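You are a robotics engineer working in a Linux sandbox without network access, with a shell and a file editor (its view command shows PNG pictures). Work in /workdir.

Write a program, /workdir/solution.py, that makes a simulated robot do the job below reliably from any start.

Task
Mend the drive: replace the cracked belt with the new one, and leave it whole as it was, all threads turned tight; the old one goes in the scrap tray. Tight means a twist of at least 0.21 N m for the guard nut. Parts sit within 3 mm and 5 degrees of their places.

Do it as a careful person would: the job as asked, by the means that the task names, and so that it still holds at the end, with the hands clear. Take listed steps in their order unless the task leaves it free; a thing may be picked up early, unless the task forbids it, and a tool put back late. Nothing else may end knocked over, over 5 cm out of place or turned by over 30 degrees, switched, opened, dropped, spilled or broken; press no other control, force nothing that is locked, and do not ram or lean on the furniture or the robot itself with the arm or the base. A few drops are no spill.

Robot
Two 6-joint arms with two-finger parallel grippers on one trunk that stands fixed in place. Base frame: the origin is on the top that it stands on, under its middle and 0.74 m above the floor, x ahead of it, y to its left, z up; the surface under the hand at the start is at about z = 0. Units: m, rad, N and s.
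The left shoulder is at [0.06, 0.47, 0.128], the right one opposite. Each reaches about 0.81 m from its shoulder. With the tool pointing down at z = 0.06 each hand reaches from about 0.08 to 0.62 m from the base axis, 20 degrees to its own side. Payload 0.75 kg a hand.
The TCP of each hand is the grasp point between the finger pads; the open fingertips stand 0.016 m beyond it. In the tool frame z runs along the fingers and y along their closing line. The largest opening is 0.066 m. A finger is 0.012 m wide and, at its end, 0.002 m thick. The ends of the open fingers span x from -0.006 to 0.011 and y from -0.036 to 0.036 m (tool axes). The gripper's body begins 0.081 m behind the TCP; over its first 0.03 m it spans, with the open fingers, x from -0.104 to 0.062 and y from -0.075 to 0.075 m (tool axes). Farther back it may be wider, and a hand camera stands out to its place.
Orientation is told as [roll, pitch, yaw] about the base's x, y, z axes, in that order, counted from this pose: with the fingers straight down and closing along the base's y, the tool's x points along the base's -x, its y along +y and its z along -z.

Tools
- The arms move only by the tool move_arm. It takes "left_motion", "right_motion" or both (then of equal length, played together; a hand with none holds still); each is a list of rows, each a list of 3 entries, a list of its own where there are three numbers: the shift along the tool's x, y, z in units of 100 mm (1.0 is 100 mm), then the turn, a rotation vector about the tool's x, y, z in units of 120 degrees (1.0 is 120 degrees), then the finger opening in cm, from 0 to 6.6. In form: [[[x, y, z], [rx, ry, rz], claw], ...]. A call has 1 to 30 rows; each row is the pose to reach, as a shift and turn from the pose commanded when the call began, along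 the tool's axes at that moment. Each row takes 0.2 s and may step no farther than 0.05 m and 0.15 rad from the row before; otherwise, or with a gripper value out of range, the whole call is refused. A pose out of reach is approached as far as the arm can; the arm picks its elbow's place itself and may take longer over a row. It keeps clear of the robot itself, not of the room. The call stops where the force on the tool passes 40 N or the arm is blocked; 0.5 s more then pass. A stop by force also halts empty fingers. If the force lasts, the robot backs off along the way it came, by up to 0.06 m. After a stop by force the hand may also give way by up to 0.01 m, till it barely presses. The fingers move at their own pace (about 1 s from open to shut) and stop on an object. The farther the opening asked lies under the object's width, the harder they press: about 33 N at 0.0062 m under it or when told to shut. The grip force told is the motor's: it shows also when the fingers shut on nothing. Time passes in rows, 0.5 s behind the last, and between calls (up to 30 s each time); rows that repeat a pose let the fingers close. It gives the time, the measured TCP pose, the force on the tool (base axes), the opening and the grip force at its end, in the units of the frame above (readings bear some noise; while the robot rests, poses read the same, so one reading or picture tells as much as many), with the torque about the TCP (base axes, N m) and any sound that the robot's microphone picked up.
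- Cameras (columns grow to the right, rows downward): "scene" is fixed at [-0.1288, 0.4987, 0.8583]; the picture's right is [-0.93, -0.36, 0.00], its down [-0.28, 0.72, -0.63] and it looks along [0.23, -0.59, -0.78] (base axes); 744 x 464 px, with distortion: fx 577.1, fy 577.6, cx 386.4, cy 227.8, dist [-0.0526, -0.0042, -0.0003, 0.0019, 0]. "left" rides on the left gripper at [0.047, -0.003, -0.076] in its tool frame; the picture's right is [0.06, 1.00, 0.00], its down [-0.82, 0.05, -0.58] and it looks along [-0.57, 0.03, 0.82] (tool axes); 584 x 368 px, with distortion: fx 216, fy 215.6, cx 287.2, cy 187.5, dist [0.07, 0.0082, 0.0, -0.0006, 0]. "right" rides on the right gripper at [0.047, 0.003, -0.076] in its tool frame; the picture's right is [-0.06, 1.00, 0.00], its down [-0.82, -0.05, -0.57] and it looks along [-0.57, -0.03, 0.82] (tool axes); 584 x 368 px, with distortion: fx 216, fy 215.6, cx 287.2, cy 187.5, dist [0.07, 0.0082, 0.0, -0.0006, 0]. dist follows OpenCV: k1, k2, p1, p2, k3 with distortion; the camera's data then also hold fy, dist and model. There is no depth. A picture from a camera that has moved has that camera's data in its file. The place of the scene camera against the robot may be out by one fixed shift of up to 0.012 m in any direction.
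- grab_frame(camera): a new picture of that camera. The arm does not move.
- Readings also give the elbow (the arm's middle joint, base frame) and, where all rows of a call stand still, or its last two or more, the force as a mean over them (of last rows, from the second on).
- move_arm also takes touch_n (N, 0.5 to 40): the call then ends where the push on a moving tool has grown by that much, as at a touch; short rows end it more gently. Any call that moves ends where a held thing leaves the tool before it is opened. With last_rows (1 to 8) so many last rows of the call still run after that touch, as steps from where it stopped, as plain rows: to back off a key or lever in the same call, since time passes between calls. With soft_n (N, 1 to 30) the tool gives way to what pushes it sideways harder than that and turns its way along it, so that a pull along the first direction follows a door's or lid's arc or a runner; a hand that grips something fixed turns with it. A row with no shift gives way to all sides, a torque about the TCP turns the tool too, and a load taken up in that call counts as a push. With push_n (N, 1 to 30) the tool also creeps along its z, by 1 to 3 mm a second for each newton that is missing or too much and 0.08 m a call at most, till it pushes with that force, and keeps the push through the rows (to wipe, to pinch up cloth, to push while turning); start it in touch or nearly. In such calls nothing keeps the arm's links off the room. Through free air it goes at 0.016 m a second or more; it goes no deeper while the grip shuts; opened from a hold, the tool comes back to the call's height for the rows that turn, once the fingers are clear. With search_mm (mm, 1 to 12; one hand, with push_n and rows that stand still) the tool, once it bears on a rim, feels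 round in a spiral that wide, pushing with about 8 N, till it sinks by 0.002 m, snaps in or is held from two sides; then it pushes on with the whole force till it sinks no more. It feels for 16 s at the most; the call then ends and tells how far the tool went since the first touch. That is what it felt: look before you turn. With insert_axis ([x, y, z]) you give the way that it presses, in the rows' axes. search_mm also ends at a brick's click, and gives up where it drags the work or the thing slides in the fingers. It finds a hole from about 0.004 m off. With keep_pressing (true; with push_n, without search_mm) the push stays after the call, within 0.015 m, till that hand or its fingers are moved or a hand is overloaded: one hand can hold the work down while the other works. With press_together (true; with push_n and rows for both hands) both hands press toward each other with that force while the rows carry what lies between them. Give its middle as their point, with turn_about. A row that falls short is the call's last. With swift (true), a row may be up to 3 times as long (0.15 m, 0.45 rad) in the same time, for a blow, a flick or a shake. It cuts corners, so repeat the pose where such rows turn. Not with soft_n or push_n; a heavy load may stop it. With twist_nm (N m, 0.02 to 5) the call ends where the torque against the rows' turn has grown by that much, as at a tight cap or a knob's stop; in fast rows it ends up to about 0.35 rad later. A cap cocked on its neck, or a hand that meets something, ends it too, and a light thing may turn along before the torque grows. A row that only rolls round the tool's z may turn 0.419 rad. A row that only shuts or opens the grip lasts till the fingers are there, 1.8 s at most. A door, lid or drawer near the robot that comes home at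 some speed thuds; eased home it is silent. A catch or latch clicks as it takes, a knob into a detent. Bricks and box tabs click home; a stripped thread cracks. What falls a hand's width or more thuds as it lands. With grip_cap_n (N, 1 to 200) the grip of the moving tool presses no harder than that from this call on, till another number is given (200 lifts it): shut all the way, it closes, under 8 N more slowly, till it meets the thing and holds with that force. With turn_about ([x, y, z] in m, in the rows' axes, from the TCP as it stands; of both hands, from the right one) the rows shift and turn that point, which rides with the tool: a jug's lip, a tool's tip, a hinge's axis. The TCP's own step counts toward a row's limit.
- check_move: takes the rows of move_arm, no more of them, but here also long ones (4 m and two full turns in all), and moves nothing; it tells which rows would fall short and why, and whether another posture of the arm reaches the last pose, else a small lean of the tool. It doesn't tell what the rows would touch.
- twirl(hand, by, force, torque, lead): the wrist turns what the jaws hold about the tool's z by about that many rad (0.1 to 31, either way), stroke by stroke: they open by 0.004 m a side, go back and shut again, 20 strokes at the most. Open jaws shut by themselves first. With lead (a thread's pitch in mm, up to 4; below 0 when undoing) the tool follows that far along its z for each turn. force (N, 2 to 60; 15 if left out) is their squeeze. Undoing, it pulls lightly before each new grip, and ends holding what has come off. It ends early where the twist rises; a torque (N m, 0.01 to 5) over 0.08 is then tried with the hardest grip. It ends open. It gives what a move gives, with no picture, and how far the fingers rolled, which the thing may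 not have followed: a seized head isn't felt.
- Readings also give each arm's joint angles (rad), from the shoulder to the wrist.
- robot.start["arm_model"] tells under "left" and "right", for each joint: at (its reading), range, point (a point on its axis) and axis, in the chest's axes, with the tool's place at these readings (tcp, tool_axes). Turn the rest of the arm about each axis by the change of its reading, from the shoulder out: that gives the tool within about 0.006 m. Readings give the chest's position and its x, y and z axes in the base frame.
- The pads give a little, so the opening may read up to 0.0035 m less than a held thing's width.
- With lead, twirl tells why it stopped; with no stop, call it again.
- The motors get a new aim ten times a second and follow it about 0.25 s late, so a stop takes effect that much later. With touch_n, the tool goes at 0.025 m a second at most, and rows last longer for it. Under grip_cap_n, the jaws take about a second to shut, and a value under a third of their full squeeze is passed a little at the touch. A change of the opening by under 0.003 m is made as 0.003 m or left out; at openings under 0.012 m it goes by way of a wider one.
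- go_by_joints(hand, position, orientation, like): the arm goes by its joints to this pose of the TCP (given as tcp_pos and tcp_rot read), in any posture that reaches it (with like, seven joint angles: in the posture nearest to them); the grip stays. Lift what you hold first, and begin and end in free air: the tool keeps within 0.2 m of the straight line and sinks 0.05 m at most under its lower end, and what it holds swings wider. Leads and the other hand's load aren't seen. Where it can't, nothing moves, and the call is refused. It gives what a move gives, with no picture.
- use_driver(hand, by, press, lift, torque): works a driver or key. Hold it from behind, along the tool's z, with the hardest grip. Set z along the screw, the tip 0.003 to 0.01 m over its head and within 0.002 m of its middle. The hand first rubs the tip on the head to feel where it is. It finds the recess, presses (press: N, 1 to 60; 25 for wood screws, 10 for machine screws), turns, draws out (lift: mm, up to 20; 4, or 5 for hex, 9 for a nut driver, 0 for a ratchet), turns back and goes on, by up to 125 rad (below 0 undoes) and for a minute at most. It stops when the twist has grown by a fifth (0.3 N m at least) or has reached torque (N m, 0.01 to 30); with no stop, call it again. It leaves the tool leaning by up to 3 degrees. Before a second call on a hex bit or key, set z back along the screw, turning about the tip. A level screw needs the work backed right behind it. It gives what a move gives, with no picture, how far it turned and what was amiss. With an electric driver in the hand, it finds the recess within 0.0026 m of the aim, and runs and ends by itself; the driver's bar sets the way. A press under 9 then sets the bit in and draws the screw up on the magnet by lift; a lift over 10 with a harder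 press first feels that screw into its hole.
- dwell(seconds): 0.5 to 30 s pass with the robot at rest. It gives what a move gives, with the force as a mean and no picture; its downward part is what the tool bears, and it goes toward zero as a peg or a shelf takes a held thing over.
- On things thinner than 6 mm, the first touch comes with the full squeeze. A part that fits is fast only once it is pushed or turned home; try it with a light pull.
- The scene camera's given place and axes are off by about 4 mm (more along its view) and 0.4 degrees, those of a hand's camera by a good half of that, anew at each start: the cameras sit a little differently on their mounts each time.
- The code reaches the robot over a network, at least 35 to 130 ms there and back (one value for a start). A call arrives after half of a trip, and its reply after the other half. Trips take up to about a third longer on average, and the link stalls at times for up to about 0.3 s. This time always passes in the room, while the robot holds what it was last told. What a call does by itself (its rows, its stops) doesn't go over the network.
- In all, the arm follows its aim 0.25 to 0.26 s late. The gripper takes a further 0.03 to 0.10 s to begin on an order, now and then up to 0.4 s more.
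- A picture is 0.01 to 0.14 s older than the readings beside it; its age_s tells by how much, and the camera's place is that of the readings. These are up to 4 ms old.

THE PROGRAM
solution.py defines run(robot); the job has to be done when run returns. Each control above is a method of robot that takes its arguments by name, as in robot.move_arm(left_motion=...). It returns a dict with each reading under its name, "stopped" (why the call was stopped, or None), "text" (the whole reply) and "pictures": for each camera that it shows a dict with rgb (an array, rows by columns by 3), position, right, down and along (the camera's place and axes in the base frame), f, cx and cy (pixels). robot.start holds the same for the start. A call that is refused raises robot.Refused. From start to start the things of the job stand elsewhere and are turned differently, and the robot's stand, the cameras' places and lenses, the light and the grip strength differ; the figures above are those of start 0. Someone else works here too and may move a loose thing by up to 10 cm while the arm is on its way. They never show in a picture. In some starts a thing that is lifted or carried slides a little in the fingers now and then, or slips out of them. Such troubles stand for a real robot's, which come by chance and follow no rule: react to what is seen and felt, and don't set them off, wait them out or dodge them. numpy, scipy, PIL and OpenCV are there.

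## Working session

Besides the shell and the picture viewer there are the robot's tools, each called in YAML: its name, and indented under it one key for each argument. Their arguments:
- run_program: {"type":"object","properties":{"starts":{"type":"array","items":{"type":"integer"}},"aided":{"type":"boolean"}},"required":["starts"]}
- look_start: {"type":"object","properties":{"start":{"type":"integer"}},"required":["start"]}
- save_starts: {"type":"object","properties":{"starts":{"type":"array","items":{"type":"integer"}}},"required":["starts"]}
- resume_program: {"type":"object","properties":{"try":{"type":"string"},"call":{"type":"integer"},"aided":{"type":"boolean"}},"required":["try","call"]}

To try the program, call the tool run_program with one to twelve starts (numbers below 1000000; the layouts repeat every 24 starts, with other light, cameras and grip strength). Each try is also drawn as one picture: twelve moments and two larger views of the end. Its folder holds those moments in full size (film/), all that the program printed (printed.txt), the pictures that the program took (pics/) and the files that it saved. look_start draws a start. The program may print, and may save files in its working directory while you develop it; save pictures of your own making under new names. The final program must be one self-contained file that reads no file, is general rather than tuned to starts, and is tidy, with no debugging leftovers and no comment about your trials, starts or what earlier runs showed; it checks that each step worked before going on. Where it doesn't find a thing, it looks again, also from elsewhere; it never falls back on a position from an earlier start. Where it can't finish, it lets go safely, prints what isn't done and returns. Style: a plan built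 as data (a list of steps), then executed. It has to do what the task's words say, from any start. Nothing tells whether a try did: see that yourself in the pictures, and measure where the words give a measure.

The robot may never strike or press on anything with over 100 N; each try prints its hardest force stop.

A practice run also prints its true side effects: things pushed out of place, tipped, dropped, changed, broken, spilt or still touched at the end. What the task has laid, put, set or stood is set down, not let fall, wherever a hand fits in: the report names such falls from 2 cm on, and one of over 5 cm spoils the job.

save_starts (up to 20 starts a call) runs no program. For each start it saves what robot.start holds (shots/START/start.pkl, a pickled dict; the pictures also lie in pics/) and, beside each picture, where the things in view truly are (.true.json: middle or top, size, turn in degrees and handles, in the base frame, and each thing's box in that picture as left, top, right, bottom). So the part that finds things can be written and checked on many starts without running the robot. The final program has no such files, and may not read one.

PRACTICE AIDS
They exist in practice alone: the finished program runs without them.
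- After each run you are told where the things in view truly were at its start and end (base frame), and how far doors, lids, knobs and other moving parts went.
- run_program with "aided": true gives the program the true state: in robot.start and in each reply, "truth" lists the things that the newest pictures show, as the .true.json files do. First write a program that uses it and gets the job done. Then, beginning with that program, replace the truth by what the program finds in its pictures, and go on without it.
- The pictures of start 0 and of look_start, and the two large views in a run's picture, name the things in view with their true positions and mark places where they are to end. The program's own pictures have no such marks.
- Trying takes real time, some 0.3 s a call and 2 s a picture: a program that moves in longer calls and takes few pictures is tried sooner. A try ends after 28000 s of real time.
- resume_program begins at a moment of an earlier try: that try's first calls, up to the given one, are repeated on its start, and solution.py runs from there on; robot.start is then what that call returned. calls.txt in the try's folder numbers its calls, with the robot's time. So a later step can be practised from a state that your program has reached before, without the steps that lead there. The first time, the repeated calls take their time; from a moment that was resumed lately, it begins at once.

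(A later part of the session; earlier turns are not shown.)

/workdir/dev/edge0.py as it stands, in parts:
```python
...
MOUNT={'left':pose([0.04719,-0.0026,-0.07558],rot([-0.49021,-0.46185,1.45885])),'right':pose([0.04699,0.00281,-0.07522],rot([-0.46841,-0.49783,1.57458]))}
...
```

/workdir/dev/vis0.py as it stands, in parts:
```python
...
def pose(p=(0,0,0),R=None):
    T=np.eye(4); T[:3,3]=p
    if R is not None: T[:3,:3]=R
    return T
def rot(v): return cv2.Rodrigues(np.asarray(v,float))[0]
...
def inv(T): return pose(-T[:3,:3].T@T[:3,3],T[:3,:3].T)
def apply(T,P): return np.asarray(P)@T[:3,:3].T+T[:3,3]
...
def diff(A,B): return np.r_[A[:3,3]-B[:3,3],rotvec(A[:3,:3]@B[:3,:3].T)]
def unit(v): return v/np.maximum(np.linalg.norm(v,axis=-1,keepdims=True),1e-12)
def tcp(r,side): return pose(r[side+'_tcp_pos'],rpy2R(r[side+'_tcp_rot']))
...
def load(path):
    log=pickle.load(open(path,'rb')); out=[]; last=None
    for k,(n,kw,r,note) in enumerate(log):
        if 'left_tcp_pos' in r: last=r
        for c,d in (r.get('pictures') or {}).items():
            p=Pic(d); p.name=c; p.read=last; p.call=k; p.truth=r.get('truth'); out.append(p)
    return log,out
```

View /workdir/pics/m.png

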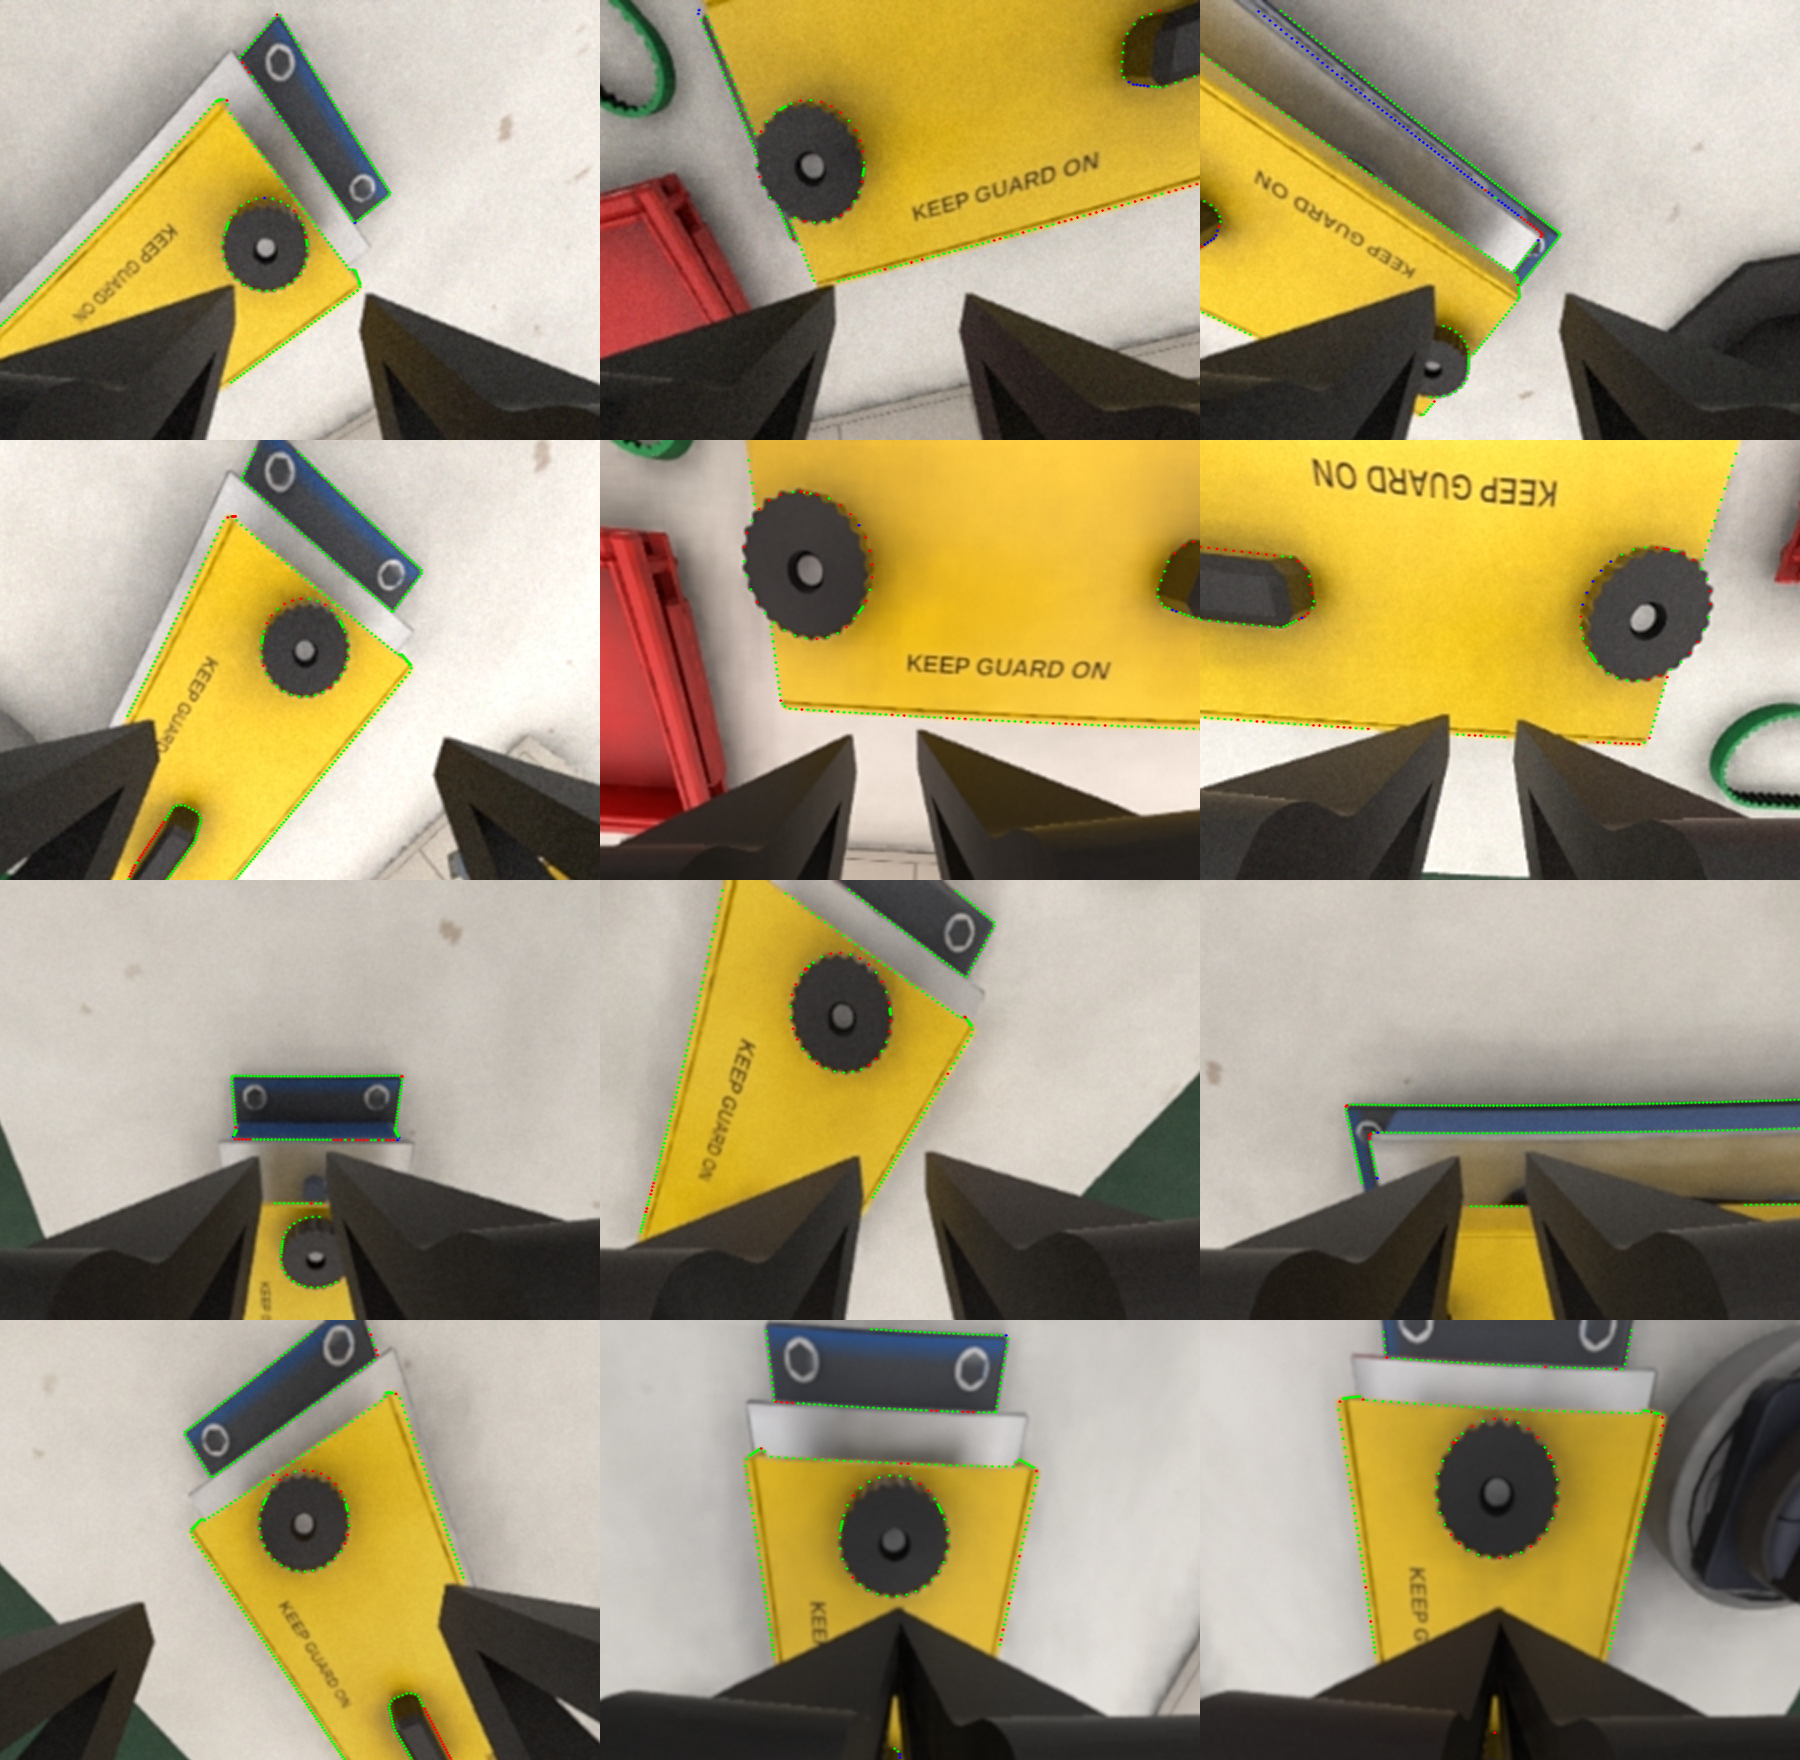

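```bash
cd /workdir; cat > dev/kin0.py <<'EOF'
from vis0 import *
class Kin:
    def __init__(s,start,side):
        m=start['arm_model'][side]; k=[0,1,3,4,5,6]; s.k=k; c=np.array([0,0,.128])
        s.at=np.array(m['at'])[k]; s.pt=np.array(m['point'])[k]+c; s.ax=unit(np.array(m['axis'])[k]); s.range=np.array(m['range'])[k]
        u,_,v=np.linalg.svd(np.array(m['tool_axes']).T); s.T0=pose(np.array(m['tcp'])+c,u@v); s.side=side
    def fk(s,q):
        T=np.eye(4); P=[];A=[]
        for a,p,d in zip(s.ax,s.pt,q-s.at):
            P.append(apply(T,p)); A.append(T[:3,:3]@a); R=rot(a*d); T=T@pose(p-R@p,R)
        T=T@s.T0; P,A=np.array(P),np.array(A)
        return T,np.c_[np.cross(A,T[:3,3]-P),A].T,P
    def ik(s,T,q):
        q=np.array(q,float)
        for _ in range(30):
            F,J,_=s.fk(q); e=diff(T,F); d=np.linalg.solve(J.T@J+1e-6*np.eye(6),J.T@e); q+=d*min(1,.4/np.abs(d).max())
            if np.abs(e).max()<1e-6: break
        return q
    def read(s,r): return np.array(r[s.side+'_joint angles'])[s.k]
EOF
cat > dev/t5.py <<'EOF'
import sys; sys.path.insert(0,'/workdir/dev')
from edge0 import *; from kin0 import *
pics=pickle.load(open('/workdir/dev/fit005.pkl','rb'))
last=None
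for p in pics:
    K=Kin(p.log[0][2],p.name); q0=K.read(p.read); Tr=tcp(p.read,p.name); q=K.ik(Tr,q0); Tt=p.T@inv(p.M); qt=K.ik(Tt,q)
    note=p.log[p.call-1][3]; qc=K.ik(pose(note[1],note[2]),q)
    sd=np.sqrt(np.diag(np.linalg.inv(p.H+np.eye(6))))
    if (p.run,p.name)!=last: print(p.run,p.name); last=(p.run,p.name)
    if sd[:3].max()>.0012: continue
    print('%3d'%p.call,'q',q.round(2),'e',(diff(Tt,Tr)*[1000,1000,1000,57.3,57.3,57.3]).round(1),'dq',((qt-q)*1000).round(0),'cmd-q',((qc-q)*1000).round(0),'q-q0',((q-q0)*1000).round(0),'sd %.1f'%(sd[:3].max()*1000))
EOF
python3 dev/t5.py
```

```text
005_start0 left
  3 q [ 1.28  0.1   1.41 -0.01  1.63  1.28] e [ 5.4  2.1 -0.   0.6  1.   1.6] dq [-22.   9. -11.  14.  17.   6.] cmd-q [ -0. -12.   9.   7.  -3.   2.] q-q0 [-1.  0.  2.  1. -0. -0.] sd 0.9
  5 q [ 1.27 -0.05  1.8  -0.01  1.4   1.27] e [ 3.2  2.5  0.3  0.7 -0.1  1.7] dq [-9.  3. -4. -4. 12. 21.] cmd-q [ -3. -17.   5.   9.  -2.  -2.] q-q0 [ 1. -0.  1. -1. -0. -0.] sd 0.5
  7 q [ 1.33 -0.31  2.   -0.01  1.46  0.55] e [3.6 1.9 0.7 0.5 0.1 1.7] dq [-15.   3.  -4.  -1.  11.  15.] cmd-q [  1. -18.   2.   8.   8.  -4.] q-q0 [ 1.  1.  0. -1. -0.  0.] sd 0.3
  9 q [ 1.29 -0.49  2.14 -0.01  1.49 -0.28] e [2.8 1.4 1.1 0.8 0.3 1.7] dq [-15.   9. -10.   0.  17.  14.] cmd-q [-8. -7. -0.  8. 13. -9.] q-q0 [-1. -0.  0.  1. -1. -2.] sd 0.7
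 11 q [ 1.36 -0.27  2.05 -0.01  1.35 -0.21] e [2.6 1.5 0.5 0.7 0.2 1.6] dq [-11.   5.  -6.   0.  14.  18.] cmd-q [ -7.  16. -17.   9.   7. -10.] q-q0 [-1. -1.  1. -0. -2. -2.] sd 0.3
 13 q [ 1.42  0.05  1.7  -0.01  1.39 -0.15] e [ 2.6  1.5  0.1  0.4 -0.   1.8] dq [-7.  1. -1. -1.  8. 24.] cmd-q [-10.  14. -15.  10.   7. -10.] q-q0 [ 1. -0.  2. -2. -1.  0.] sd 0.4
 15 q [ 1.41  0.41  1.16 -0.01  1.57 -0.16] e [ 2.2  1.6  0.3  0.1 -0.2  1.9] dq [-3. -3.  4. -4.  1. 29.] cmd-q [-10.   6. -16.   9.  10.  -8.] q-q0 [-0.  1.  0. -0.  0. -1.] sd 1.2
 17 q [ 1.39  0.42  1.14 -0.01  1.59  1.03] e [ 2.6  2.1  1.4  0.4 -0.8  1.9] dq [ -0.  -3.  -0. -14.   8.  32.] cmd-q [-7.  7. -4. 10. -3. -2.] q-q0 [-0. -1.  2. -1. -2.  2.] sd 0.4
 19 q [ 1.41  0.42  1.09 -0.01  1.64  2.45] e [ 3.4  3.   0.8  0.6 -0.2  1.6] dq [-6. -1. -0. -5. 12. 21.] cmd-q [ -4.   1. -15.  12.   9.  -3.] q-q0 [-1.  1. -2.  1.  2. -1.] sd 0.4
 21 q [ 1.44  0.36  1.28 -0.01  1.53  3.01] e [ 2.6  3.5  0.1  0.5 -0.4  1.7] dq [-4. -6.  9. -7.  5. 26.] cmd-q [ -1. -29.   4.  11.  -2.   0.] q-q0 [-1.  0. -2. -1.  2. -1.] sd 0.4
 23 q [ 1.41  0.02  1.73 -0.01  1.41  2.98] e [ 2.6  2.6  0.3  1.2 -0.1  1.6] dq [-6.  6. -8. -5. 22. 23.] cmd-q [ -7. -26.   7.  12.  -1. -10.] q-q0 [ 0. -0.  2. -0.  1.  1.] sd 0.4
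 25 q [ 1.36 -0.24  2.01 -0.01  1.38  2.93] e [ 2.7  3.4 -0.3  1.3 -0.2  1.6] dq [-7.  5. -4. -8. 20. 23.] cmd-q [ -7. -18.   0.  10.   6.  -9.] q-q0 [ 1.  0. -0.  0. -1.  1.] sd 1.0
 27 q [ 1.58 -0.27  1.98 -0.01  1.46  2.11] e [ 4.4  2.8  0.8  0.7 -0.2  1.7] dq [-14.  -2.  -1.  -3.  14.  16.] cmd-q [ -9. -16.  -8.  14.   6. -14.] q-q0 [-0. -1. -0. -1. -1.  0.] sd 0.5
 29 q [ 1.68 -0.2   2.01 -0.01  1.33  1.69] e [5.3 3.1 0.9 0.3 0.3 1.5] dq [-21.  -9.   6.   6.   8.   4.] cmd-q [ -4.  11.   5.  14.  -5. -16.] q-q0 [ 0. -0. -0.  1.  0.  0.] sd 0.4
 33 q [ 1.37 -0.27  1.96 -0.01  1.45  0.32] e [3.5 1.3 0.8 0.6 0.2 1.5] dq [-14.   5.  -7.   1.  12.  12.] cmd-q [-15.   8. -13.  12.  12. -14.] q-q0 [-1. -0. -1. -2. -0.  0.] sd 0.4
 52 q [ 1.36 -0.27  1.95 -0.01  1.46  0.31] e [3.3 1.7 0.6 0.5 0.1 1.6] dq [-13.   3.  -5.  -0.  11.  15.] cmd-q [-9.  3. -0.  9. -0. -7.] q-q0 [ 0.  2. -1.  0.  1. -2.] sd 0.4
 71 q [ 1.36 -0.26  1.94 -0.01  1.46  0.31] e [3.5 1.5 0.5 0.6 0.1 1.6] dq [-13.   4.  -5.  -0.  11.  14.] cmd-q [-7. -6.  4.  9. -1. -4.] q-q0 [-1.  0.  0.  1. -0. -1.] sd 0.4
 90 q [ 1.35 -0.26  1.96 -0.01  1.45  0.31] e [3.3 1.4 0.8 0.6 0.  1.6] dq [-12.   4.  -6.  -1.  12.  16.] cmd-q [ -3.  -3. -14.   7.   8.  -2.] q-q0 [-1. -1.  0.  2.  0. -1.] sd 0.3
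005_start0 right
 93 q [ 1.36  0.22  1.36 -0.01  1.55 -0.21] e [ 7.3 -8.9 -0.5 -3.3  1.6  5.3] dq [ -27.   19.  -24.   11.   67. -120.] cmd-q [  0.  21. -18.   6.   2.  -7.] q-q0 [-0.  1. -1.  1. -0. -1.] sd 0.5
 95 q [ 1.4   0.4   1.2  -0.01  1.54 -0.17] e [ 7.4 -9.  -1.9 -3.1  1.3  5.3] dq [ -23.   16.  -17.   10.   59. -116.] cmd-q [  1.  21. -21.   6.   4.   2.] q-q0 [-0. -1.  0.  0.  0.  1.] sd 0.3
 97 q [ 1.45  0.6   0.89 -0.01  1.64 -0.12] e [ 7.9 -9.7 -2.9 -3.   0.9  5.3] dq [ -20.   10.   -6.    7.   51. -112.] cmd-q [  3.  24. -27.   6.  13.   7.] q-q0 [ 0. -0.  2.  1. -2. -1.] sd 0.4
 99 q [ 1.39  0.54  0.99 -0.01  1.64  1.39] e [  8.2 -10.2  -1.5  -2.9   1.3   5.4] dq [ -22.   10.  -11.    6.   54. -117.] cmd-q [ -4. -26.   2.   9.  -0.  -0.] q-q0 [-0. -1.  2. -1. -1.  1.] sd 0.5
101 q [ 1.42  0.58  0.9  -0.01  1.66  2.81] e [  8.3 -10.8  -2.6  -3.9   1.1   5.4] dq [ -21.   23.  -29.    4.   77. -117.] cmd-q [-3. 11. -9. 11.  1.  0.] q-q0 [ 1.  0. -1. -1. -1.  0.] sd 0.9
005_start2 left
 93 q [ 1.22  0.29  1.27 -0.01  1.58 -0.34] e [-3.9 -5.4  4.8 -2.1  1.4  0.3] dq [ -3.  -5.  -7.  35. -14.   3.] cmd-q [ 3. 10. -8.  6.  2. -8.] q-q0 [-0.  1. -0. -1. -0.  1.] sd 0.4
 95 q [ 1.28  0.47  1.09 -0.01  1.58 -0.29] e [-3.6 -5.5  3.9 -2.3  1.7  0.2] dq [ -6.  -7.  -0.  40. -23.  -2.] cmd-q [ 1. 11. -7.  7. -2.  1.] q-q0 [-1.  1. -0.  0.  1.  0.] sd 0.3
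 97 q [ 1.34  0.67  0.79 -0.01  1.68 -0.23] e [-3.6 -5.2  3.8 -2.4  1.5  0.1] dq [ -5. -13.  11.  36. -33.   2.] cmd-q [  1.  17. -25.   8.  14.   4.] q-q0 [-1.  1. -1.  1.  1.  1.] sd 0.4
 99 q [ 1.28  0.61  0.87 -0.01  1.69  1.27] e [-2.6 -3.9  4.1 -2.7  1.1 -0. ] dq [ -5. -23.  27.  32. -43.  -3.] cmd-q [ -7. -34.   8.   9.  -2.   3.] q-q0 [-0.  1. -0.  1. -1. -1.] sd 0.6
101 q [ 1.3   0.66  0.77 -0.01  1.71  2.7 ] e [-3.2 -4.   3.7 -1.8  1.3  0.1] dq [ -4.  -9.   3.  32. -19.   2.] cmd-q [ 1.  7. -7.  9.  3.  2.] q-q0 [ 0. -1.  3.  0. -2.  1.] sd 0.7
005_start2 right
  3 q [ 1.14  0.19  1.31 -0.    1.66  1.13] e [ 2.5 -0.4  1.  -2.  -3.1  2.6] dq [ 25.   8. -13. -65.  13. -25.] cmd-q [  4. -19.   7.   1.  -5.   6.] q-q0 [ 0. -1.  1. -0. -1. -0.] sd 0.7
  5 q [ 1.11  0.03  1.71 -0.    1.42  1.11] e [ 5.5 -1.2  0.1 -2.  -2.3  3.3] dq [ 14.  12. -14. -53.  14. -35.] cmd-q [ -7. -19.  13.   1.  -7.  -7.] q-q0 [-0. -0.  1.  2. -1. -1.] sd 0.7
  7 q [ 1.12 -0.26  1.95  0.    1.45  0.34] e [ 6.6 -1.   0.4 -2.  -1.9  3.1] dq [  9.  17. -17. -45.  16. -40.] cmd-q [-1. -5. -0. -1.  8.  0.] q-q0 [ 0. -0.  0. -0. -0. -1.] sd 0.4
  9 q [ 1.03 -0.41  2.07 -0.    1.47 -0.54] e [ 5.2 -1.2  1.8 -2.5 -1.8  2.9] dq [ 20.  18. -19. -50.  22. -27.] cmd-q [-3. -3. -0.  1. 12. -0.] q-q0 [-1.  1. -0.  1. -0.  0.] sd 0.6
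 11 q [ 1.15 -0.21  1.99  0.    1.36 -0.42] e [ 5.7 -0.2  0.1 -2.  -2.   3.4] dq [ 13.  18. -17. -46.  17. -36.] cmd-q [  2.  25. -17.  -0.  -5.   3.] q-q0 [ 0. -0. -0.  0.  1. -1.] sd 0.3
 13 q [ 1.26  0.1   1.63 -0.    1.41 -0.31] e [ 4.9 -0.2 -0.5 -1.5 -2.2  3.2] dq [ 11.  13. -14. -45.  14. -39.] cmd-q [ -0.  16. -10.   4.  -1.  -1.] q-q0 [ 1. -1.  1. -1. -2.  1.] sd 0.4
 17 q [ 1.27  0.48  1.05 -0.    1.61  0.91] e [ 4.1 -0.6  0.1 -1.3 -2.6  2.5] dq [ 12.   9. -14. -50.  12. -34.] cmd-q [ -5.  14. -15.   4.   7.   4.] q-q0 [-0. -2.  1. -1. -1. -0.] sd 0.7
 19 q [ 1.28  0.48  0.98 -0.01  1.68  2.32] e [ 4.3 -0.9  0.4 -1.8 -2.4  2.5] dq [ 11.  17. -28. -50.  28. -39.] cmd-q [ -2.   4. -11.   7.   2.   6.] q-q0 [ 0.  0.  1.  1. -0. -1.] sd 0.4
 21 q [ 1.31  0.4   1.21 -0.01  1.55  2.88] e [ 3.8 -1.2 -0.7 -1.8 -2.5  2.8] dq [ 13.  13. -16. -51.  21. -36.] cmd-q [ -1. -24.   4.   6.  -2.   3.] q-q0 [-0. -1.  0. -1. -1. -1.] sd 0.5
 23 q [ 1.24  0.06  1.67 -0.    1.42  2.82] e [ 5.2 -1.3 -0.3 -2.2 -2.4  3.3] dq [ 14.  15. -17. -53.  24. -36.] cmd-q [ -4. -18.   8.   5.  -4.  -6.] q-q0 [-0. -1.  0.  1.  1.  2.] sd 0.3
 25 q [ 1.16 -0.19  1.94 -0.    1.39  2.73] e [ 5.4 -1.9  0.3 -2.8 -2.4  3.5] dq [ 20.  19. -19. -60.  28. -30.] cmd-q [-7. -7.  8.  3. -4. -5.] q-q0 [ 0.  0. -0. -1. -1.  1.] sd 1.0
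 27 q [ 1.35 -0.26  1.95 -0.    1.45  1.88] e [ 8.4 -1.2  0.7 -1.5 -2.2  3.1] dq [  1.  12. -13. -44.  17. -48.] cmd-q [-2. -7. -1.  5.  6. -6.] q-q0 [ 0.  0. -0. -1.  1.  0.] sd 0.5
 29 q [ 1.47 -0.21  2.01 -0.01  1.33  1.47] e [ 8.8 -0.4  0.6 -1.1 -1.9  3.4] dq [ -6.  10. -12. -36.  15. -58.] cmd-q [-4. 14.  5. 10. -5. -8.] q-q0 [ 0.  1. -1.  0. -0. -0.] sd 0.5
 33 q [ 1.16 -0.22  1.91 -0.    1.45  0.11] e [ 6.2 -0.8  0.4 -1.8 -2.   3.1] dq [ 10.  15. -15. -45.  15. -40.] cmd-q [ -8.  20. -17.   5.   6.  -9.] q-q0 [ 1.  1. -2. -2.  1.  1.] sd 0.4
 52 q [ 1.16 -0.21  1.89 -0.    1.45  0.11] e [ 6.2 -0.7  0.4 -1.9 -2.   3.1] dq [ 11.  16. -16. -46.  16. -39.] cmd-q [-4.  5. -5.  4.  3. -5.] q-q0 [-0. -0. -0. -1. -2. -1.] sd 0.4
 71 q [ 1.15 -0.22  1.9  -0.    1.46  0.11] e [ 6.1 -0.9  0.4 -1.9 -2.1  3.1] dq [ 11.  15. -15. -47.  15. -38.] cmd-q [-0. 11. -8.  4.  2. -1.] q-q0 [ 1. -0. -0. -0. -1. -1.] sd 0.4
 90 q [ 1.16 -0.21  1.9  -0.    1.45  0.11] e [ 6.2 -0.7  0.6 -1.8 -2.   3.1] dq [ 10.  15. -16. -45.  15. -40.] cmd-q [ -5.  10. -15.   4.   7.  -5.] q-q0 [-0.  1. -0. -1.  1. -0.] sd 0.4
005_start5 left
  3 q [ 1.29  0.11  1.42 -0.01  1.63  1.28] e [-4.3 -5.2  0.  -0.8 -3.3 -1. ] dq [ 40.  -7.  10. -51. -31.  22.] cmd-q [ -6. -19.  -1.   7.   2.  -3.] q-q0 [-1.  0.  0.  1.  0. -1.] sd 0.6
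  5 q [ 1.27 -0.04  1.8  -0.01  1.4   1.27] e [-0.8 -3.5 -0.4 -1.4 -1.8 -1.5] dq [ 19. -10.  14. -23. -35.  -2.] cmd-q [ -7. -22.   6.   8.  -2.  -8.] q-q0 [ 0. -0. -2.  0.  0.  1.] sd 0.4
  7 q [ 1.34 -0.32  2.01 -0.01  1.46  0.56] e [-0.8 -5.2 -0.1 -1.  -1.3 -1.1] dq [ 21.   1.  -1. -18. -23.   5.] cmd-q [ -4. -13.   1.   9.   7. -11.] q-q0 [-0.  1.  1.  0.  1.  0.] sd 0.4
  9 q [ 1.29 -0.49  2.13 -0.01  1.5  -0.28] e [-0.9 -5.3  0.7 -0.8 -1.1 -1.1] dq [ 25.   4.  -5. -15. -17.   6.] cmd-q [ -9.  -9.   3.  10.   5. -11.] q-q0 [-0.  0. -1. -1.  1.  0.] sd 0.6
 11 q [ 1.35 -0.26  2.04 -0.01  1.36 -0.22] e [-1.4 -5.7 -0.7 -0.8 -1.1 -1.2] dq [ 20.   6.  -3. -16. -21.   4.] cmd-q [ 0. 13. -8.  9. -2. -4.] q-q0 [-1. -1.  0.  0. -1.  0.] sd 0.2
 13 q [ 1.41  0.06  1.69 -0.01  1.38 -0.15] e [-2.3 -5.6 -1.2 -1.3 -1.3 -1.1] dq [ 19.   1.   3. -20. -29.   3.] cmd-q [ -4.  11. -12.  11.  10.  -8.] q-q0 [ 0.  1. -1.  1.  0.  0.] sd 0.4
 15 q [ 1.41  0.4   1.17 -0.01  1.56 -0.16] e [-3.4 -5.  -1.1 -1.9 -1.7 -0.8] dq [ 19. -12.  23. -24. -48.   7.] cmd-q [ -5.  20. -30.  10.  19.  -7.] q-q0 [-1.  1.  0.  0. -0. -0.] sd 1.0
 17 q [ 1.39  0.42  1.14 -0.01  1.58  1.03] e [-2.1 -5.2 -0.4 -1.1 -1.7 -0.8] dq [ 17.  -1.   3. -27. -27.   3.] cmd-q [-6. 10. -9. 10.  3.  5.] q-q0 [-1. -1.  1.  0. -1. -2.] sd 0.4
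 19 q [ 1.4   0.42  1.08 -0.01  1.64  2.45] e [-1.9 -4.4 -0.6 -0.8 -1.4 -1. ] dq [ 14.   1.   1. -21. -20.  -4.] cmd-q [-3.  4. -8. 11.  5.  3.] q-q0 [-0.  0. -0. -0. -0.  0.] sd 0.4
 21 q [ 1.44  0.36  1.28 -0.01  1.53  3.01] e [-2.8 -3.7 -1.8 -1.1 -1.4 -1.1] dq [ 17.  -4.  12. -22. -31.  -1.] cmd-q [ -3. -30.   4.  11.  -6.  -4.] q-q0 [-0.  1. -2. -1.  2.  0.] sd 0.3
 23 q [ 1.41  0.02  1.74 -0.01  1.4   2.98] e [-2.5 -4.4 -1.4 -0.3 -1.5 -1.2] dq [ 23.   7.  -4. -25. -13.   6.] cmd-q [ -5. -17.  -8.  13.   4.  -8.] q-q0 [-1. -1. -1. -1.  1. -0.] sd 0.3
 25 q [ 1.36 -0.25  2.01 -0.01  1.39  2.93] e [-2.1 -4.2 -1.   0.1 -1.7 -1.3] dq [ 32.  10.  -5. -30.  -8.  15.] cmd-q [ -8.  -8.  -2.  11.   2. -10.] q-q0 [0. 1. 0. 1. 1. 0.] sd 1.0
 27 q [ 1.58 -0.28  1.98 -0.01  1.46  2.11] e [-1.5 -4.9 -0.4 -0.9 -1.1 -1.1] dq [ 20.   5.  -4. -20. -18.   4.] cmd-q [ -6. -13.  -6.  11.   1. -13.] q-q0 [-1.  1.  1. -1.  0. -1.] sd 0.5
 29 q [ 1.68 -0.21  2.01 -0.01  1.33  1.69] e [-0.7 -4.5 -0.2 -1.3 -0.3 -1.2] dq [  6.   1.   1.  -8. -23. -13.] cmd-q [ -5.  13.   2.  14.  -5. -13.] q-q0 [-0. -1.  0.  1.  0. -2.] sd 0.5
 33 q [ 1.37 -0.29  1.96 -0.01  1.45  0.33] e [-1.5 -5.5 -0.6 -1.  -1.2 -1.1] dq [ 22.   3.  -1. -18. -23.   5.] cmd-q [-15.  23. -16.  12.   7. -22.] q-q0 [-1. -1. -0.  0.  1. -2.] sd 0.4
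 52 q [ 1.36 -0.28  1.96 -0.01  1.45  0.31] e [-1.3 -5.7 -0.3 -0.9 -1.2 -1.2] dq [ 21.   4.  -2. -18. -22.   3.] cmd-q [-8. 12. -8.  8.  6. -7.] q-q0 [-1. -0. -0.  1.  0.  0.] sd 0.4
 71 q [ 1.36 -0.27  1.95 -0.01  1.46  0.31] e [-1.2 -5.7 -0.2 -1.  -1.2 -1.2] dq [ 20.   3.  -2. -17. -23.   1.] cmd-q [-6. -1. -4. 10.  5. -3.] q-q0 [-0. -0.  1. -0.  1.  2.] sd 0.4
 90 q [ 1.36 -0.27  1.96 -0.01  1.45  0.31] e [-1.3 -5.6 -0.5 -1.  -1.2 -1.2] dq [ 21.   3.  -1. -18. -24.   3.] cmd-q [ -6.   1. -16.   8.  10.  -3.] q-q0 [-2.  1. -0.  1.  1.  0.] sd 0.4
005_start5 right
 93 q [ 1.37  0.23  1.36 -0.01  1.55 -0.19] e [-2.6 -4.6  4.2 -0.1  4.   1.7] dq [-28.  -6.  -4.  67.  28. -58.] cmd-q [ -6.   8. -11.  12.   1. -18.] q-q0 [ 0. -0.  2.  0.  0. -0.] sd 0.5
 95 q [ 1.4   0.41  1.19 -0.01  1.55 -0.17] e [-1.9 -4.8  3.1  0.   3.9  1.7] dq [-26. -10.   7.  65.  17. -56.] cmd-q [  3.   9. -12.   8.  -3.  -1.] q-q0 [-1. -0. -1.  1.  3. -0.] sd 0.3
 97 q [ 1.45  0.62  0.87 -0.01  1.65 -0.12] e [-1.3 -5.6  2.9 -0.   3.5  2.1] dq [-22. -19.  24.  61.   4. -54.] cmd-q [ 1.  5. -3.  8. -2.  3.] q-q0 [-1. -1.  1.  1. -1.  0.] sd 0.4
 99 q [ 1.4   0.55  0.98 -0.01  1.64  1.39] e [-0.4 -6.5  3.5  0.1  3.8  2. ] dq [-27. -19.  22.  64.   9. -59.] cmd-q [ -7. -38.  15.  13.  -6.   0.] q-q0 [ 0.  0.  0. -2. -1. -0.] sd 0.5
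101 q [ 1.42  0.59  0.89 -0.01  1.66  2.81] e [-0.6 -7.7  2.2  0.2  3.8  2. ] dq [-27. -28.  42.  67.  -4. -57.] cmd-q [-1.  5. -2.  9. -2.  3.] q-q0 [ 1. -0.  1.  0. -1. -1.] sd 1.0
```

```bash
cd /workdir; cat > dev/t6.py <<'EOF'
import sys; sys.path.insert(0,'/workdir/dev')
from edge0 import *; from kin0 import *
pics=pickle.load(open('/workdir/dev/fit005.pkl','rb'))
def skew(v): return np.cross(np.eye(3),v)
groups={}
for p in pics:
    K=Kin(p.log[0][2],p.name); p.Tr=tcp(p.read,p.name); p.q=K.ik(p.Tr,K.read(p.read)); p.K_=K
    note=p.log[p.call-1][3]; p.lag=K.ik(pose(note[1],note[2]),p.q)-p.q
    groups.setdefault((p.run,p.name),[]).append(p)
def design(p,terms,src):
    T,J,P=p.K_.fk(p.q); Tr=p.Tr if src=='tcp' else p.told@inv(MOUNT[p.name]); cols=[];sig=[]
    R=T[:3,:3]
    for t in terms:
        if t=='off': cols.append(J); sig+=[.05]*6
        if t=='shift': cols.append(np.eye(6)[:,:3]); sig+=[.01]*3
        if t=='turn': cols.append(np.eye(6)[:,3:]); sig+=[.04]*3
        if t=='toolshift': cols.append(np.vstack([R,np.zeros((3,3))])); sig+=[.002]*3
        if t=='toolturn': cols.append(np.vstack([np.zeros((3,3)),R])); sig+=[.005]*3
        if t=='gain': cols.append(J*(p.q-[1.3,0,1.6,0,1.5,1.3])); sig+=[.01]*6
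        if t=='lag': cols.append(J*np.tanh(p.lag/.005)); sig+=[.003]*6
        if t=='lin': 
            d=T[:3,3]-[.15,0,.15]; cols.append(np.kron(np.eye(6),d[None])); sig+=[.01]*9+[.04]*9
    A=np.hstack(cols); C=np.eye(6); C[:3,3:]=-skew(p.T[:3,3]-T[:3,3]).T*-1
    C[:3,3:]=np.cross(np.eye(3),p.T[:3,3]-T[:3,3]).T
    y=diff(p.T@inv(p.M),Tr); cov=np.linalg.inv(C.T@(p.H+np.eye(6))@C)
    return A,np.array(sig),y,cov
for src in ('tcp','cam'):
  for terms in (['off'],['shift','turn'],['off','shift'],['off','shift','toolshift','toolturn'],['off','shift','toolshift','toolturn','gain'],['off','shift','toolshift','toolturn','lag'],['shift','turn','toolshift','toolturn','lin']):
    rs=[];ps=[]
    for k,g in groups.items():
        Ds=[design(p,terms,src) for p in g]; sig=Ds[0][1]; Q=np.diag(np.r_[[.0003]*3,[.002]*3]**2)
        H=np.diag(1/sig**2)+sum(A.T@np.linalg.solve(c+Q,A) for A,_,y,c in Ds); b=sum(A.T@np.linalg.solve(c+Q,y) for A,_,y,c in Ds); x=np.linalg.solve(H,b)
        if len(g)>8:
            ps.append(x)
            for A,_,y,c in Ds:
                if np.sqrt(np.diag(c))[:3].max()<.0004:
                    W=np.linalg.inv(c+Q); x1=np.linalg.solve(H-A.T@W@A,b-A.T@W@y); rs.append(y-A@x1)
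    rs=np.array(rs); print(src,terms,len(rs),(np.sqrt((rs**2).mean(0))*[1000,1000,1000,57.3,57.3,57.3]).round(2))
    if src=='cam' and len(terms) in (2,4): print((np.array(ps)*1000).round(1))
EOF
python3 dev/t6.py
```

```text
tcp ['off'] 45 [1.19 0.85 0.61 0.23 0.43 0.1 ]
tcp ['shift', 'turn'] 45 [1.1  0.65 0.54 0.28 0.42 0.19]
tcp ['off', 'shift'] 45 [0.8  0.82 0.51 0.23 0.4  0.09]
tcp ['off', 'shift', 'toolshift', 'toolturn'] 45 [0.69 0.39 0.53 0.21 0.39 0.09]
tcp ['off', 'shift', 'toolshift', 'toolturn', 'gain'] 45 [0.64 0.44 0.46 0.21 0.38 0.1 ]
tcp ['off', 'shift', 'toolshift', 'toolturn', 'lag'] 45 [0.69 0.4  0.54 0.21 0.39 0.1 ]
tcp ['shift', 'turn', 'toolshift', 'toolturn', 'lin'] 45 [0.65 0.4  0.47 0.19 0.3  0.15]
cam ['off'] 45 [1.15 0.77 0.65 0.24 0.43 0.09]
cam ['shift', 'turn'] 45 [1.09 0.57 0.54 0.29 0.43 0.18]
[[  3.3   1.7   0.5  11.2  -0.1  29.1]
 [  5.6  -0.9   0.2 -31.5 -37.5  53.2]
 [ -1.3  -5.7  -0.7 -16.3 -20.6 -20.8]]
cam ['off', 'shift'] 45 [0.79 0.74 0.53 0.23 0.4  0.09]
[[  2.3  -0.3   2.   -1.7   9.7  31.3   4.1  -0.6   1. ]
 [ 15.    2.1  -0.9 -46.5  15.4 -33.9   2.9   3.    0.6]
 [  5.9   2.6   6.6 -17.2 -28.9 -12.9  -3.4  -1.6   2.1]]
cam ['off', 'shift', 'toolshift', 'toolturn'] 45 [0.69 0.42 0.54 0.21 0.39 0.08]
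[[  1.7  -0.5   3.   -2.2   9.8  30.3   3.4  -0.8   0.9  -0.9   0.2  -0.3   2.2  -1.3  -0.3]
 [ 15.4   2.4   0.5 -47.2  13.9 -33.2   2.5   2.7   0.9  -0.9   0.2  -0.1  -1.4  -0.6  -0.3]
 [  5.2   2.7   7.2 -17.2 -27.9 -13.6  -4.1  -1.8   1.9  -0.9   0.2  -0.3   2.7  -2.5   0.1]]
cam ['off', 'shift', 'toolshift', 'toolturn', 'gain'] 45 [0.67 0.47 0.49 0.21 0.39 0.1 ]
cam ['off', 'shift', 'toolshift', 'toolturn', 'lag'] 45 [0.7  0.44 0.56 0.21 0.39 0.09]
cam ['shift', 'turn', 'toolshift', 'toolturn', 'lin'] 45 [0.67 0.42 0.51 0.19 0.31 0.14]
```

```bash
cd /workdir; cat >> dev/t6.py <<'EOF'
print()
terms=['off','shift','toolshift','toolturn']
for k,g in groups.items():
    if len(g)<8: continue
    Ds=[design(p,terms,'cam') for p in g]; sig=Ds[0][1]; Q=np.diag(np.r_[[.0003]*3,[.002]*3]**2)
    H=np.diag(1/sig**2)+sum(A.T@np.linalg.solve(c+Q,A) for A,_,y,c in Ds); b=sum(A.T@np.linalg.solve(c+Q,y) for A,_,y,c in Ds); x=np.linalg.solve(H,b)
    print(k)
    for p,(A,_,y,c) in zip(g,Ds):
        s=[1000,1000,1000,57.3,57.3,57.3]; R=p.Tr[:3,:3]; r=y-A@x
        print('%3d'%p.call,p.Tr[:3,3].round(2),p.q.round(1),(r*s).round(1),'tool',(np.r_[R.T@r[:3],R.T@r[3:]]*s).round(1),'sd',(np.sqrt(np.diag(c))*s).round(1),(diff(p.told@inv(MOUNT[p.name]),p.Tr)*s).round(1)[:3])
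EOF
python3 dev/t6.py | sed -n '/^$/,$p' | head -42
```

```text
('005_start0', 'left')
  3 [0.17 0.1  0.24] [ 1.3  0.1  1.4 -0.   1.6  1.3] [ 2.   0.  -0.6 -0.   1.  -0.1] tool [-2.   0.   0.6  0.   1.   0.1] sd [0.5 0.3 0.2 0.1 0.2 0. ] [-0.   0.2  0.1]
  5 [0.16 0.15 0.18] [ 1.3 -0.   1.8 -0.   1.4  1.3] [-0.1  0.1 -0.3  0.1 -0.1 -0. ] tool [ 0.1  0.1  0.3 -0.1 -0.1  0. ] sd [0.2 0.3 0.1 0.2 0.2 0. ] [-0.   0.3  0.1]
  7 [0.12 0.22 0.2 ] [ 1.3 -0.3  2.  -0.   1.5  0.6] [-0.1  0.2  0.2 -0.  -0.   0. ] tool [ 0.2  0.1 -0.2 -0.  -0.  -0. ] sd [0.2 0.2 0.3 0.1 0.1 0.1] [0.1 0.3 0.1]
  9 [0.12 0.27 0.2 ] [ 1.3 -0.5  2.1 -0.   1.5 -0.3] [ 0.1  0.1  0.7  0.2  0.1 -0.1] tool [ 0.1  0.1 -0.7  0.1  0.2  0.1] sd [0.4 0.2 0.3 0.1 0.1 0.1] [-0.2  0.4  0.1]
 11 [0.12 0.2  0.17] [ 1.4 -0.3  2.1 -0.   1.4 -0.2] [-0.  -0.  -0.1  0.   0.  -0.1] tool [-0.  -0.   0.1  0.   0.   0.1] sd [0.1 0.1 0.2 0.  0.1 0.1] [-0.4  0.4  0.2]
 13 [0.12 0.1  0.17] [ 1.4  0.1  1.7 -0.   1.4 -0.2] [-0.1  0.1 -0.4 -0.2 -0.2  0.1] tool [ 0.1 -0.1  0.4 -0.2 -0.2 -0.1] sd [0.2 0.3 0.1 0.1 0.2 0. ] [-0.3  0.4  0.1]
 15 [0.14 0.   0.18] [ 1.4  0.4  1.2 -0.   1.6 -0.2] [-0.4  0.3 -0.5 -0.5 -0.3  0.1] tool [ 0.3 -0.4  0.5 -0.3 -0.5 -0.1] sd [0.6 0.6 0.3 0.4 0.4 0.1] [-0.2  0.4  0.3]
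 17 [0.15 0.   0.18] [ 1.4  0.4  1.1 -0.   1.6  1. ] [-0.9  0.4  0.9 -0.1 -0.8  0.2] tool [ 0.9  0.1 -0.9 -0.2 -0.8 -0.2] sd [0.2 0.1 0.2 0.1 0.2 0.1] [-0.   0.2 -0. ]
 19 [0.14 0.   0.2 ] [ 1.4  0.4  1.1 -0.   1.6  2.5] [ 0.2 -0.5  0.4  0.  -0.  -0.1] tool [ 0.3 -0.4 -0.4  0.  -0.   0.1] sd [0.2 0.2 0.2 0.1 0.1 0.1] [ 0.2  0.9 -0.1]
 21 [0.12 0.02 0.17] [ 1.4  0.4  1.3 -0.   1.5  3. ] [-0.2  0.  -0.1 -0.2 -0.1  0. ] tool [-0.   0.2  0.1  0.1  0.2 -0. ] sd [0.2 0.1 0.2 0.1 0.1 0.1] [ 0.2  0.8 -0.4]
 23 [0.12 0.12 0.17] [ 1.4  0.   1.7 -0.   1.4  3. ] [-0.  -0.7 -0.3  0.5 -0.   0. ] tool [ 0.7  0.   0.3  0.  -0.5 -0. ] sd [0.2 0.2 0.1 0.1 0.1 0.1] [0.  0.5 0. ]
 25 [0.12 0.2  0.18] [ 1.4 -0.2  2.  -0.   1.4  2.9] [-0.1 -0.2 -0.4  0.5 -0.1  0. ] tool [ 0.2  0.1  0.4  0.1 -0.5 -0. ] sd [0.4 0.5 0.2 0.3 0.3 0.2] [ 0.2  0.8 -0.4]
 27 [0.06 0.2  0.19] [ 1.6 -0.3  2.  -0.   1.5  2.1] [-0.  -0.2  0.4  0.1  0.1  0.1] tool [ 0.1 -0.2 -0.4 -0.2 -0.  -0.1] sd [0.2 0.3 0.2 0.1 0.1 0.1] [ 0.3  0.4 -0. ]
 29 [0.03 0.18 0.16] [ 1.7 -0.2  2.  -0.   1.3  1.7] [ 0.8  0.5  0.3 -0.2  0.6 -0.1] tool [-0.8  0.5 -0.3  0.2  0.6  0.1] sd [0.2 0.3 0.2 0.1 0.1 0.1] [-0.   0.4  0.3]
 31 [0.02 0.25 0.1 ] [ 1.8 -0.3  2.4 -0.   1.1  1.2] [ 0.5 -0.7 -0.6 -0.7  0.4  0.1] tool [-0.8 -0.4  0.6  0.8  0.  -0.1] sd [1.4 0.8 1.5 1.1 0.8 0.7] [-0.1  0.7 -0.1]
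 33 [0.12 0.2  0.2 ] [ 1.4 -0.3  2.  -0.   1.4  0.3] [-0.2  0.   0.1  0.  -0.  -0. ] tool [ 0.1 -0.2 -0.1 -0.   0.   0. ] sd [0.2 0.1 0.2 0.1 0.1 0. ] [0.3 0.1 0.3]
 52 [0.12 0.2  0.2 ] [ 1.4 -0.3  1.9 -0.   1.5  0.3] [ 0.  -0.2  0.3  0.   0.  -0.1] tool [-0.2 -0.1 -0.3  0.   0.   0.1] sd [0.2 0.1 0.2 0.1 0.1 0. ] [-0.1  0.6 -0.1]
 71 [0.12 0.2  0.2 ] [ 1.4 -0.3  1.9 -0.   1.5  0.3] [ 0.2 -0.   0.1 -0.   0.  -0.1] tool [-0.1  0.2 -0.1  0.  -0.   0.1] sd [0.2 0.1 0.2 0.1 0.1 0. ] [-0.2  0.4 -0. ]
 90 [0.12 0.2  0.19] [ 1.4 -0.3  2.  -0.   1.5  0.3] [ 0.   0.   0.1  0.   0.  -0.1] tool [ 0.   0.  -0.1  0.   0.   0.1] sd [0.2 0.1 0.2 0.  0.1 0. ] [-0.1  0.2  0.3]
('005_start2', 'right')
  3 [ 0.23 -0.1   0.23] [ 1.1  0.2  1.3 -0.   1.7  1.1] [-2.4  0.2  1.  -0.  -1.1  0.1] tool [ 2.4  0.2 -1.   0.  -1.1 -0. ] sd [0.4 0.5 0.2 0.1 0.2 0. ] [-0.2  0.2  0.1]
  5 [ 0.22 -0.15  0.18] [ 1.1  0.   1.7 -0.   1.4  1.1] [-0.3 -0.3 -0.   0.  -0.3  0. ] tool [ 0.3 -0.3  0.  -0.  -0.3 -0. ] sd [0.2 0.4 0.1 0.2 0.2 0.1] [0.2 0.3 0.1]
  7 [ 0.18 -0.22  0.2 ] [ 1.1 -0.3  1.9  0.   1.5  0.3] [ 0.3  0.   0.2  0.   0.  -0. ] tool [-0.2 -0.2 -0.2 -0.   0.   0. ] sd [0.2 0.2 0.2 0.1 0.1 0.1] [-0.1  0.2  0.1]
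  9 [ 0.18 -0.27  0.2 ] [ 1.  -0.4  2.1 -0.   1.5 -0.5] [-0.4  0.4  1.4 -0.3 -0.1 -0.1] tool [-0.4  0.4 -1.4  0.1  0.3  0.1] sd [0.4 0.2 0.3 0.1 0.1 0.1] [-0.2  0.   0.1]
 11 [ 0.18 -0.21  0.17] [ 1.2 -0.2  2.   0.   1.4 -0.4] [-0.   0.4 -0.1 -0.1 -0.1  0. ] tool [-0.4  0.   0.1  0.1  0.1 -0. ] sd [0.1 0.1 0.2 0.  0.1 0.1] [0.1 0.3 0. ]
 13 [ 0.18 -0.1   0.17] [ 1.3  0.1  1.6 -0.   1.4 -0.3] [-0.  -0.3 -0.3  0.3 -0.1 -0. ] tool [ 0.3  0.   0.3  0.1 -0.3  0. ] sd [0.2 0.3 0.2 0.1 0.1 0. ] [ 0.3  0.2 -0.2]
 15 [ 0.2  -0.    0.18] [ 1.3  0.5  1.1 -0.   1.6 -0.3] [-0.8 -0.8  0.2  0.5 -0.5 -0.1] tool [ 0.8  0.8 -0.2  0.5 -0.5  0.1] sd [0.6 0.7 0.4 0.4 0.5 0.1] [ 0.1  0.1 -0.2]
 17 [ 0.21 -0.    0.18] [ 1.3  0.5  1.  -0.   1.6  0.9] [-0.2 -0.7  0.7  0.4 -0.4 -0.1] tool [ 0.5 -0.6 -0.7 -0.2 -0.5  0.1] sd [0.3 0.3 0.3 0.2 0.3 0.1] [ 0.1  0.1 -0.3]
 19 [ 0.2 -0.   0.2] [ 1.3  0.5  1.  -0.   1.7  2.3] [ 0.3  0.1  0.6 -0.1 -0.   0.1] tool [-0.1  0.4 -0.6  0.  -0.1 -0.1] sd [0.2 0.2 0.2 0.1 0.1 0.1] [-0.2  0.   0.1]
 21 [ 0.18 -0.02  0.17] [ 1.3  0.4  1.2 -0.   1.6  2.9] [-0.2  0.1 -0.9 -0.1 -0.1 -0.1] tool [ 0.1 -0.2  0.9 -0.1 -0.1  0.1] sd [0.2 0.1 0.2 0.1 0.2 0.1] [-0.1  0.1  0.3]
 23 [ 0.18 -0.12  0.18] [ 1.2  0.1  1.7 -0.   1.4  2.8] [-0.1  0.7 -0.4 -0.3 -0.1  0. ] tool [ 0.7 -0.1  0.4 -0.1 -0.3  0. ] sd [0.2 0.2 0.1 0.1 0.1 0.1] [ 0.1 -0.1  0.1]
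 25 [ 0.18 -0.2   0.18] [ 1.2 -0.2  1.9 -0.   1.4  2.7] [-0.5  0.8 -0.2 -0.8 -0.4  0.2] tool [ 0.8 -0.5  0.2 -0.4 -0.8 -0.2] sd [0.5 0.6 0.2 0.4 0.3 0.2] [-0.  -0.1  0.3]
 27 [ 0.12 -0.2   0.2 ] [ 1.4 -0.3  1.9 -0.   1.5  1.9] [ 0.4  0.2  0.1 -0.1  0.3 -0. ] tool [-0.2  0.3 -0.1  0.2  0.2  0. ] sd [0.2 0.3 0.2 0.1 0.1 0.1] [ 0.2 -0.   0.3]
 29 [ 0.09 -0.18  0.17] [ 1.5 -0.2  2.  -0.   1.3  1.5] [ 1.  -0.1  0.5  0.1  0.6  0. ] tool [-1.  -0.1 -0.5 -0.1  0.6  0. ] sd [0.2 0.4 0.2 0.1 0.1 0.1] [ 0.1 -0.  -0.1]
 31 [ 0.08 -0.25  0.1 ] [ 1.5 -0.3  2.4 -0.   1.1  1. ] [-0.4  0.2  0.6 -0.1  0.7 -0.3] tool [ 0.2  0.3 -0.6 -0.2  0.7  0.3] sd [0.8 4.1 0.8 1.1 0.5 2.4] [0.1 0.  0.1]
 33 [ 0.18 -0.2   0.2 ] [ 1.2 -0.2  1.9 -0.   1.5  0.1] [-0.5 -0.3 -0.6  0.  -0.   0. ] tool [ 0.5  0.3  0.6  0.  -0.  -0. ] sd [0.2 0.1 0.2 0.  0.1 0. ] [0.5 0.3 0.9]
 52 [ 0.18 -0.2   0.2 ] [ 1.2 -0.2  1.9 -0.   1.5  0.1] [-0.2  0.   0.3  0.  -0.1  0.1] tool [ 0.   0.2 -0.3  0.1 -0.1 -0.1] sd [0.2 0.1 0.2 0.  0.1 0. ] [ 0.2  0.1 -0.1]
 71 [ 0.18 -0.2   0.2 ] [ 1.2 -0.2  1.9 -0.   1.5  0.1] [-0.2 -0.2  0.1  0.  -0.1  0.1] tool [ 0.2  0.1 -0.1  0.1 -0.1 -0.1] sd [0.2 0.1 0.2 0.  0.1 0. ] [0.1 0.1 0. ]
 90 [ 0.18 -0.2   0.2 ] [ 1.2 -0.2  1.9 -0.   1.5  0.1] [ 0.1  0.1  0.2  0.  -0.   0.1] tool [-0.1 -0.  -0.2  0.  -0.  -0.1] sd [0.2 0.1 0.2 0.  0.1 0. ] [-0.1 -0.   0.2]
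('005_start5', 'left')
```

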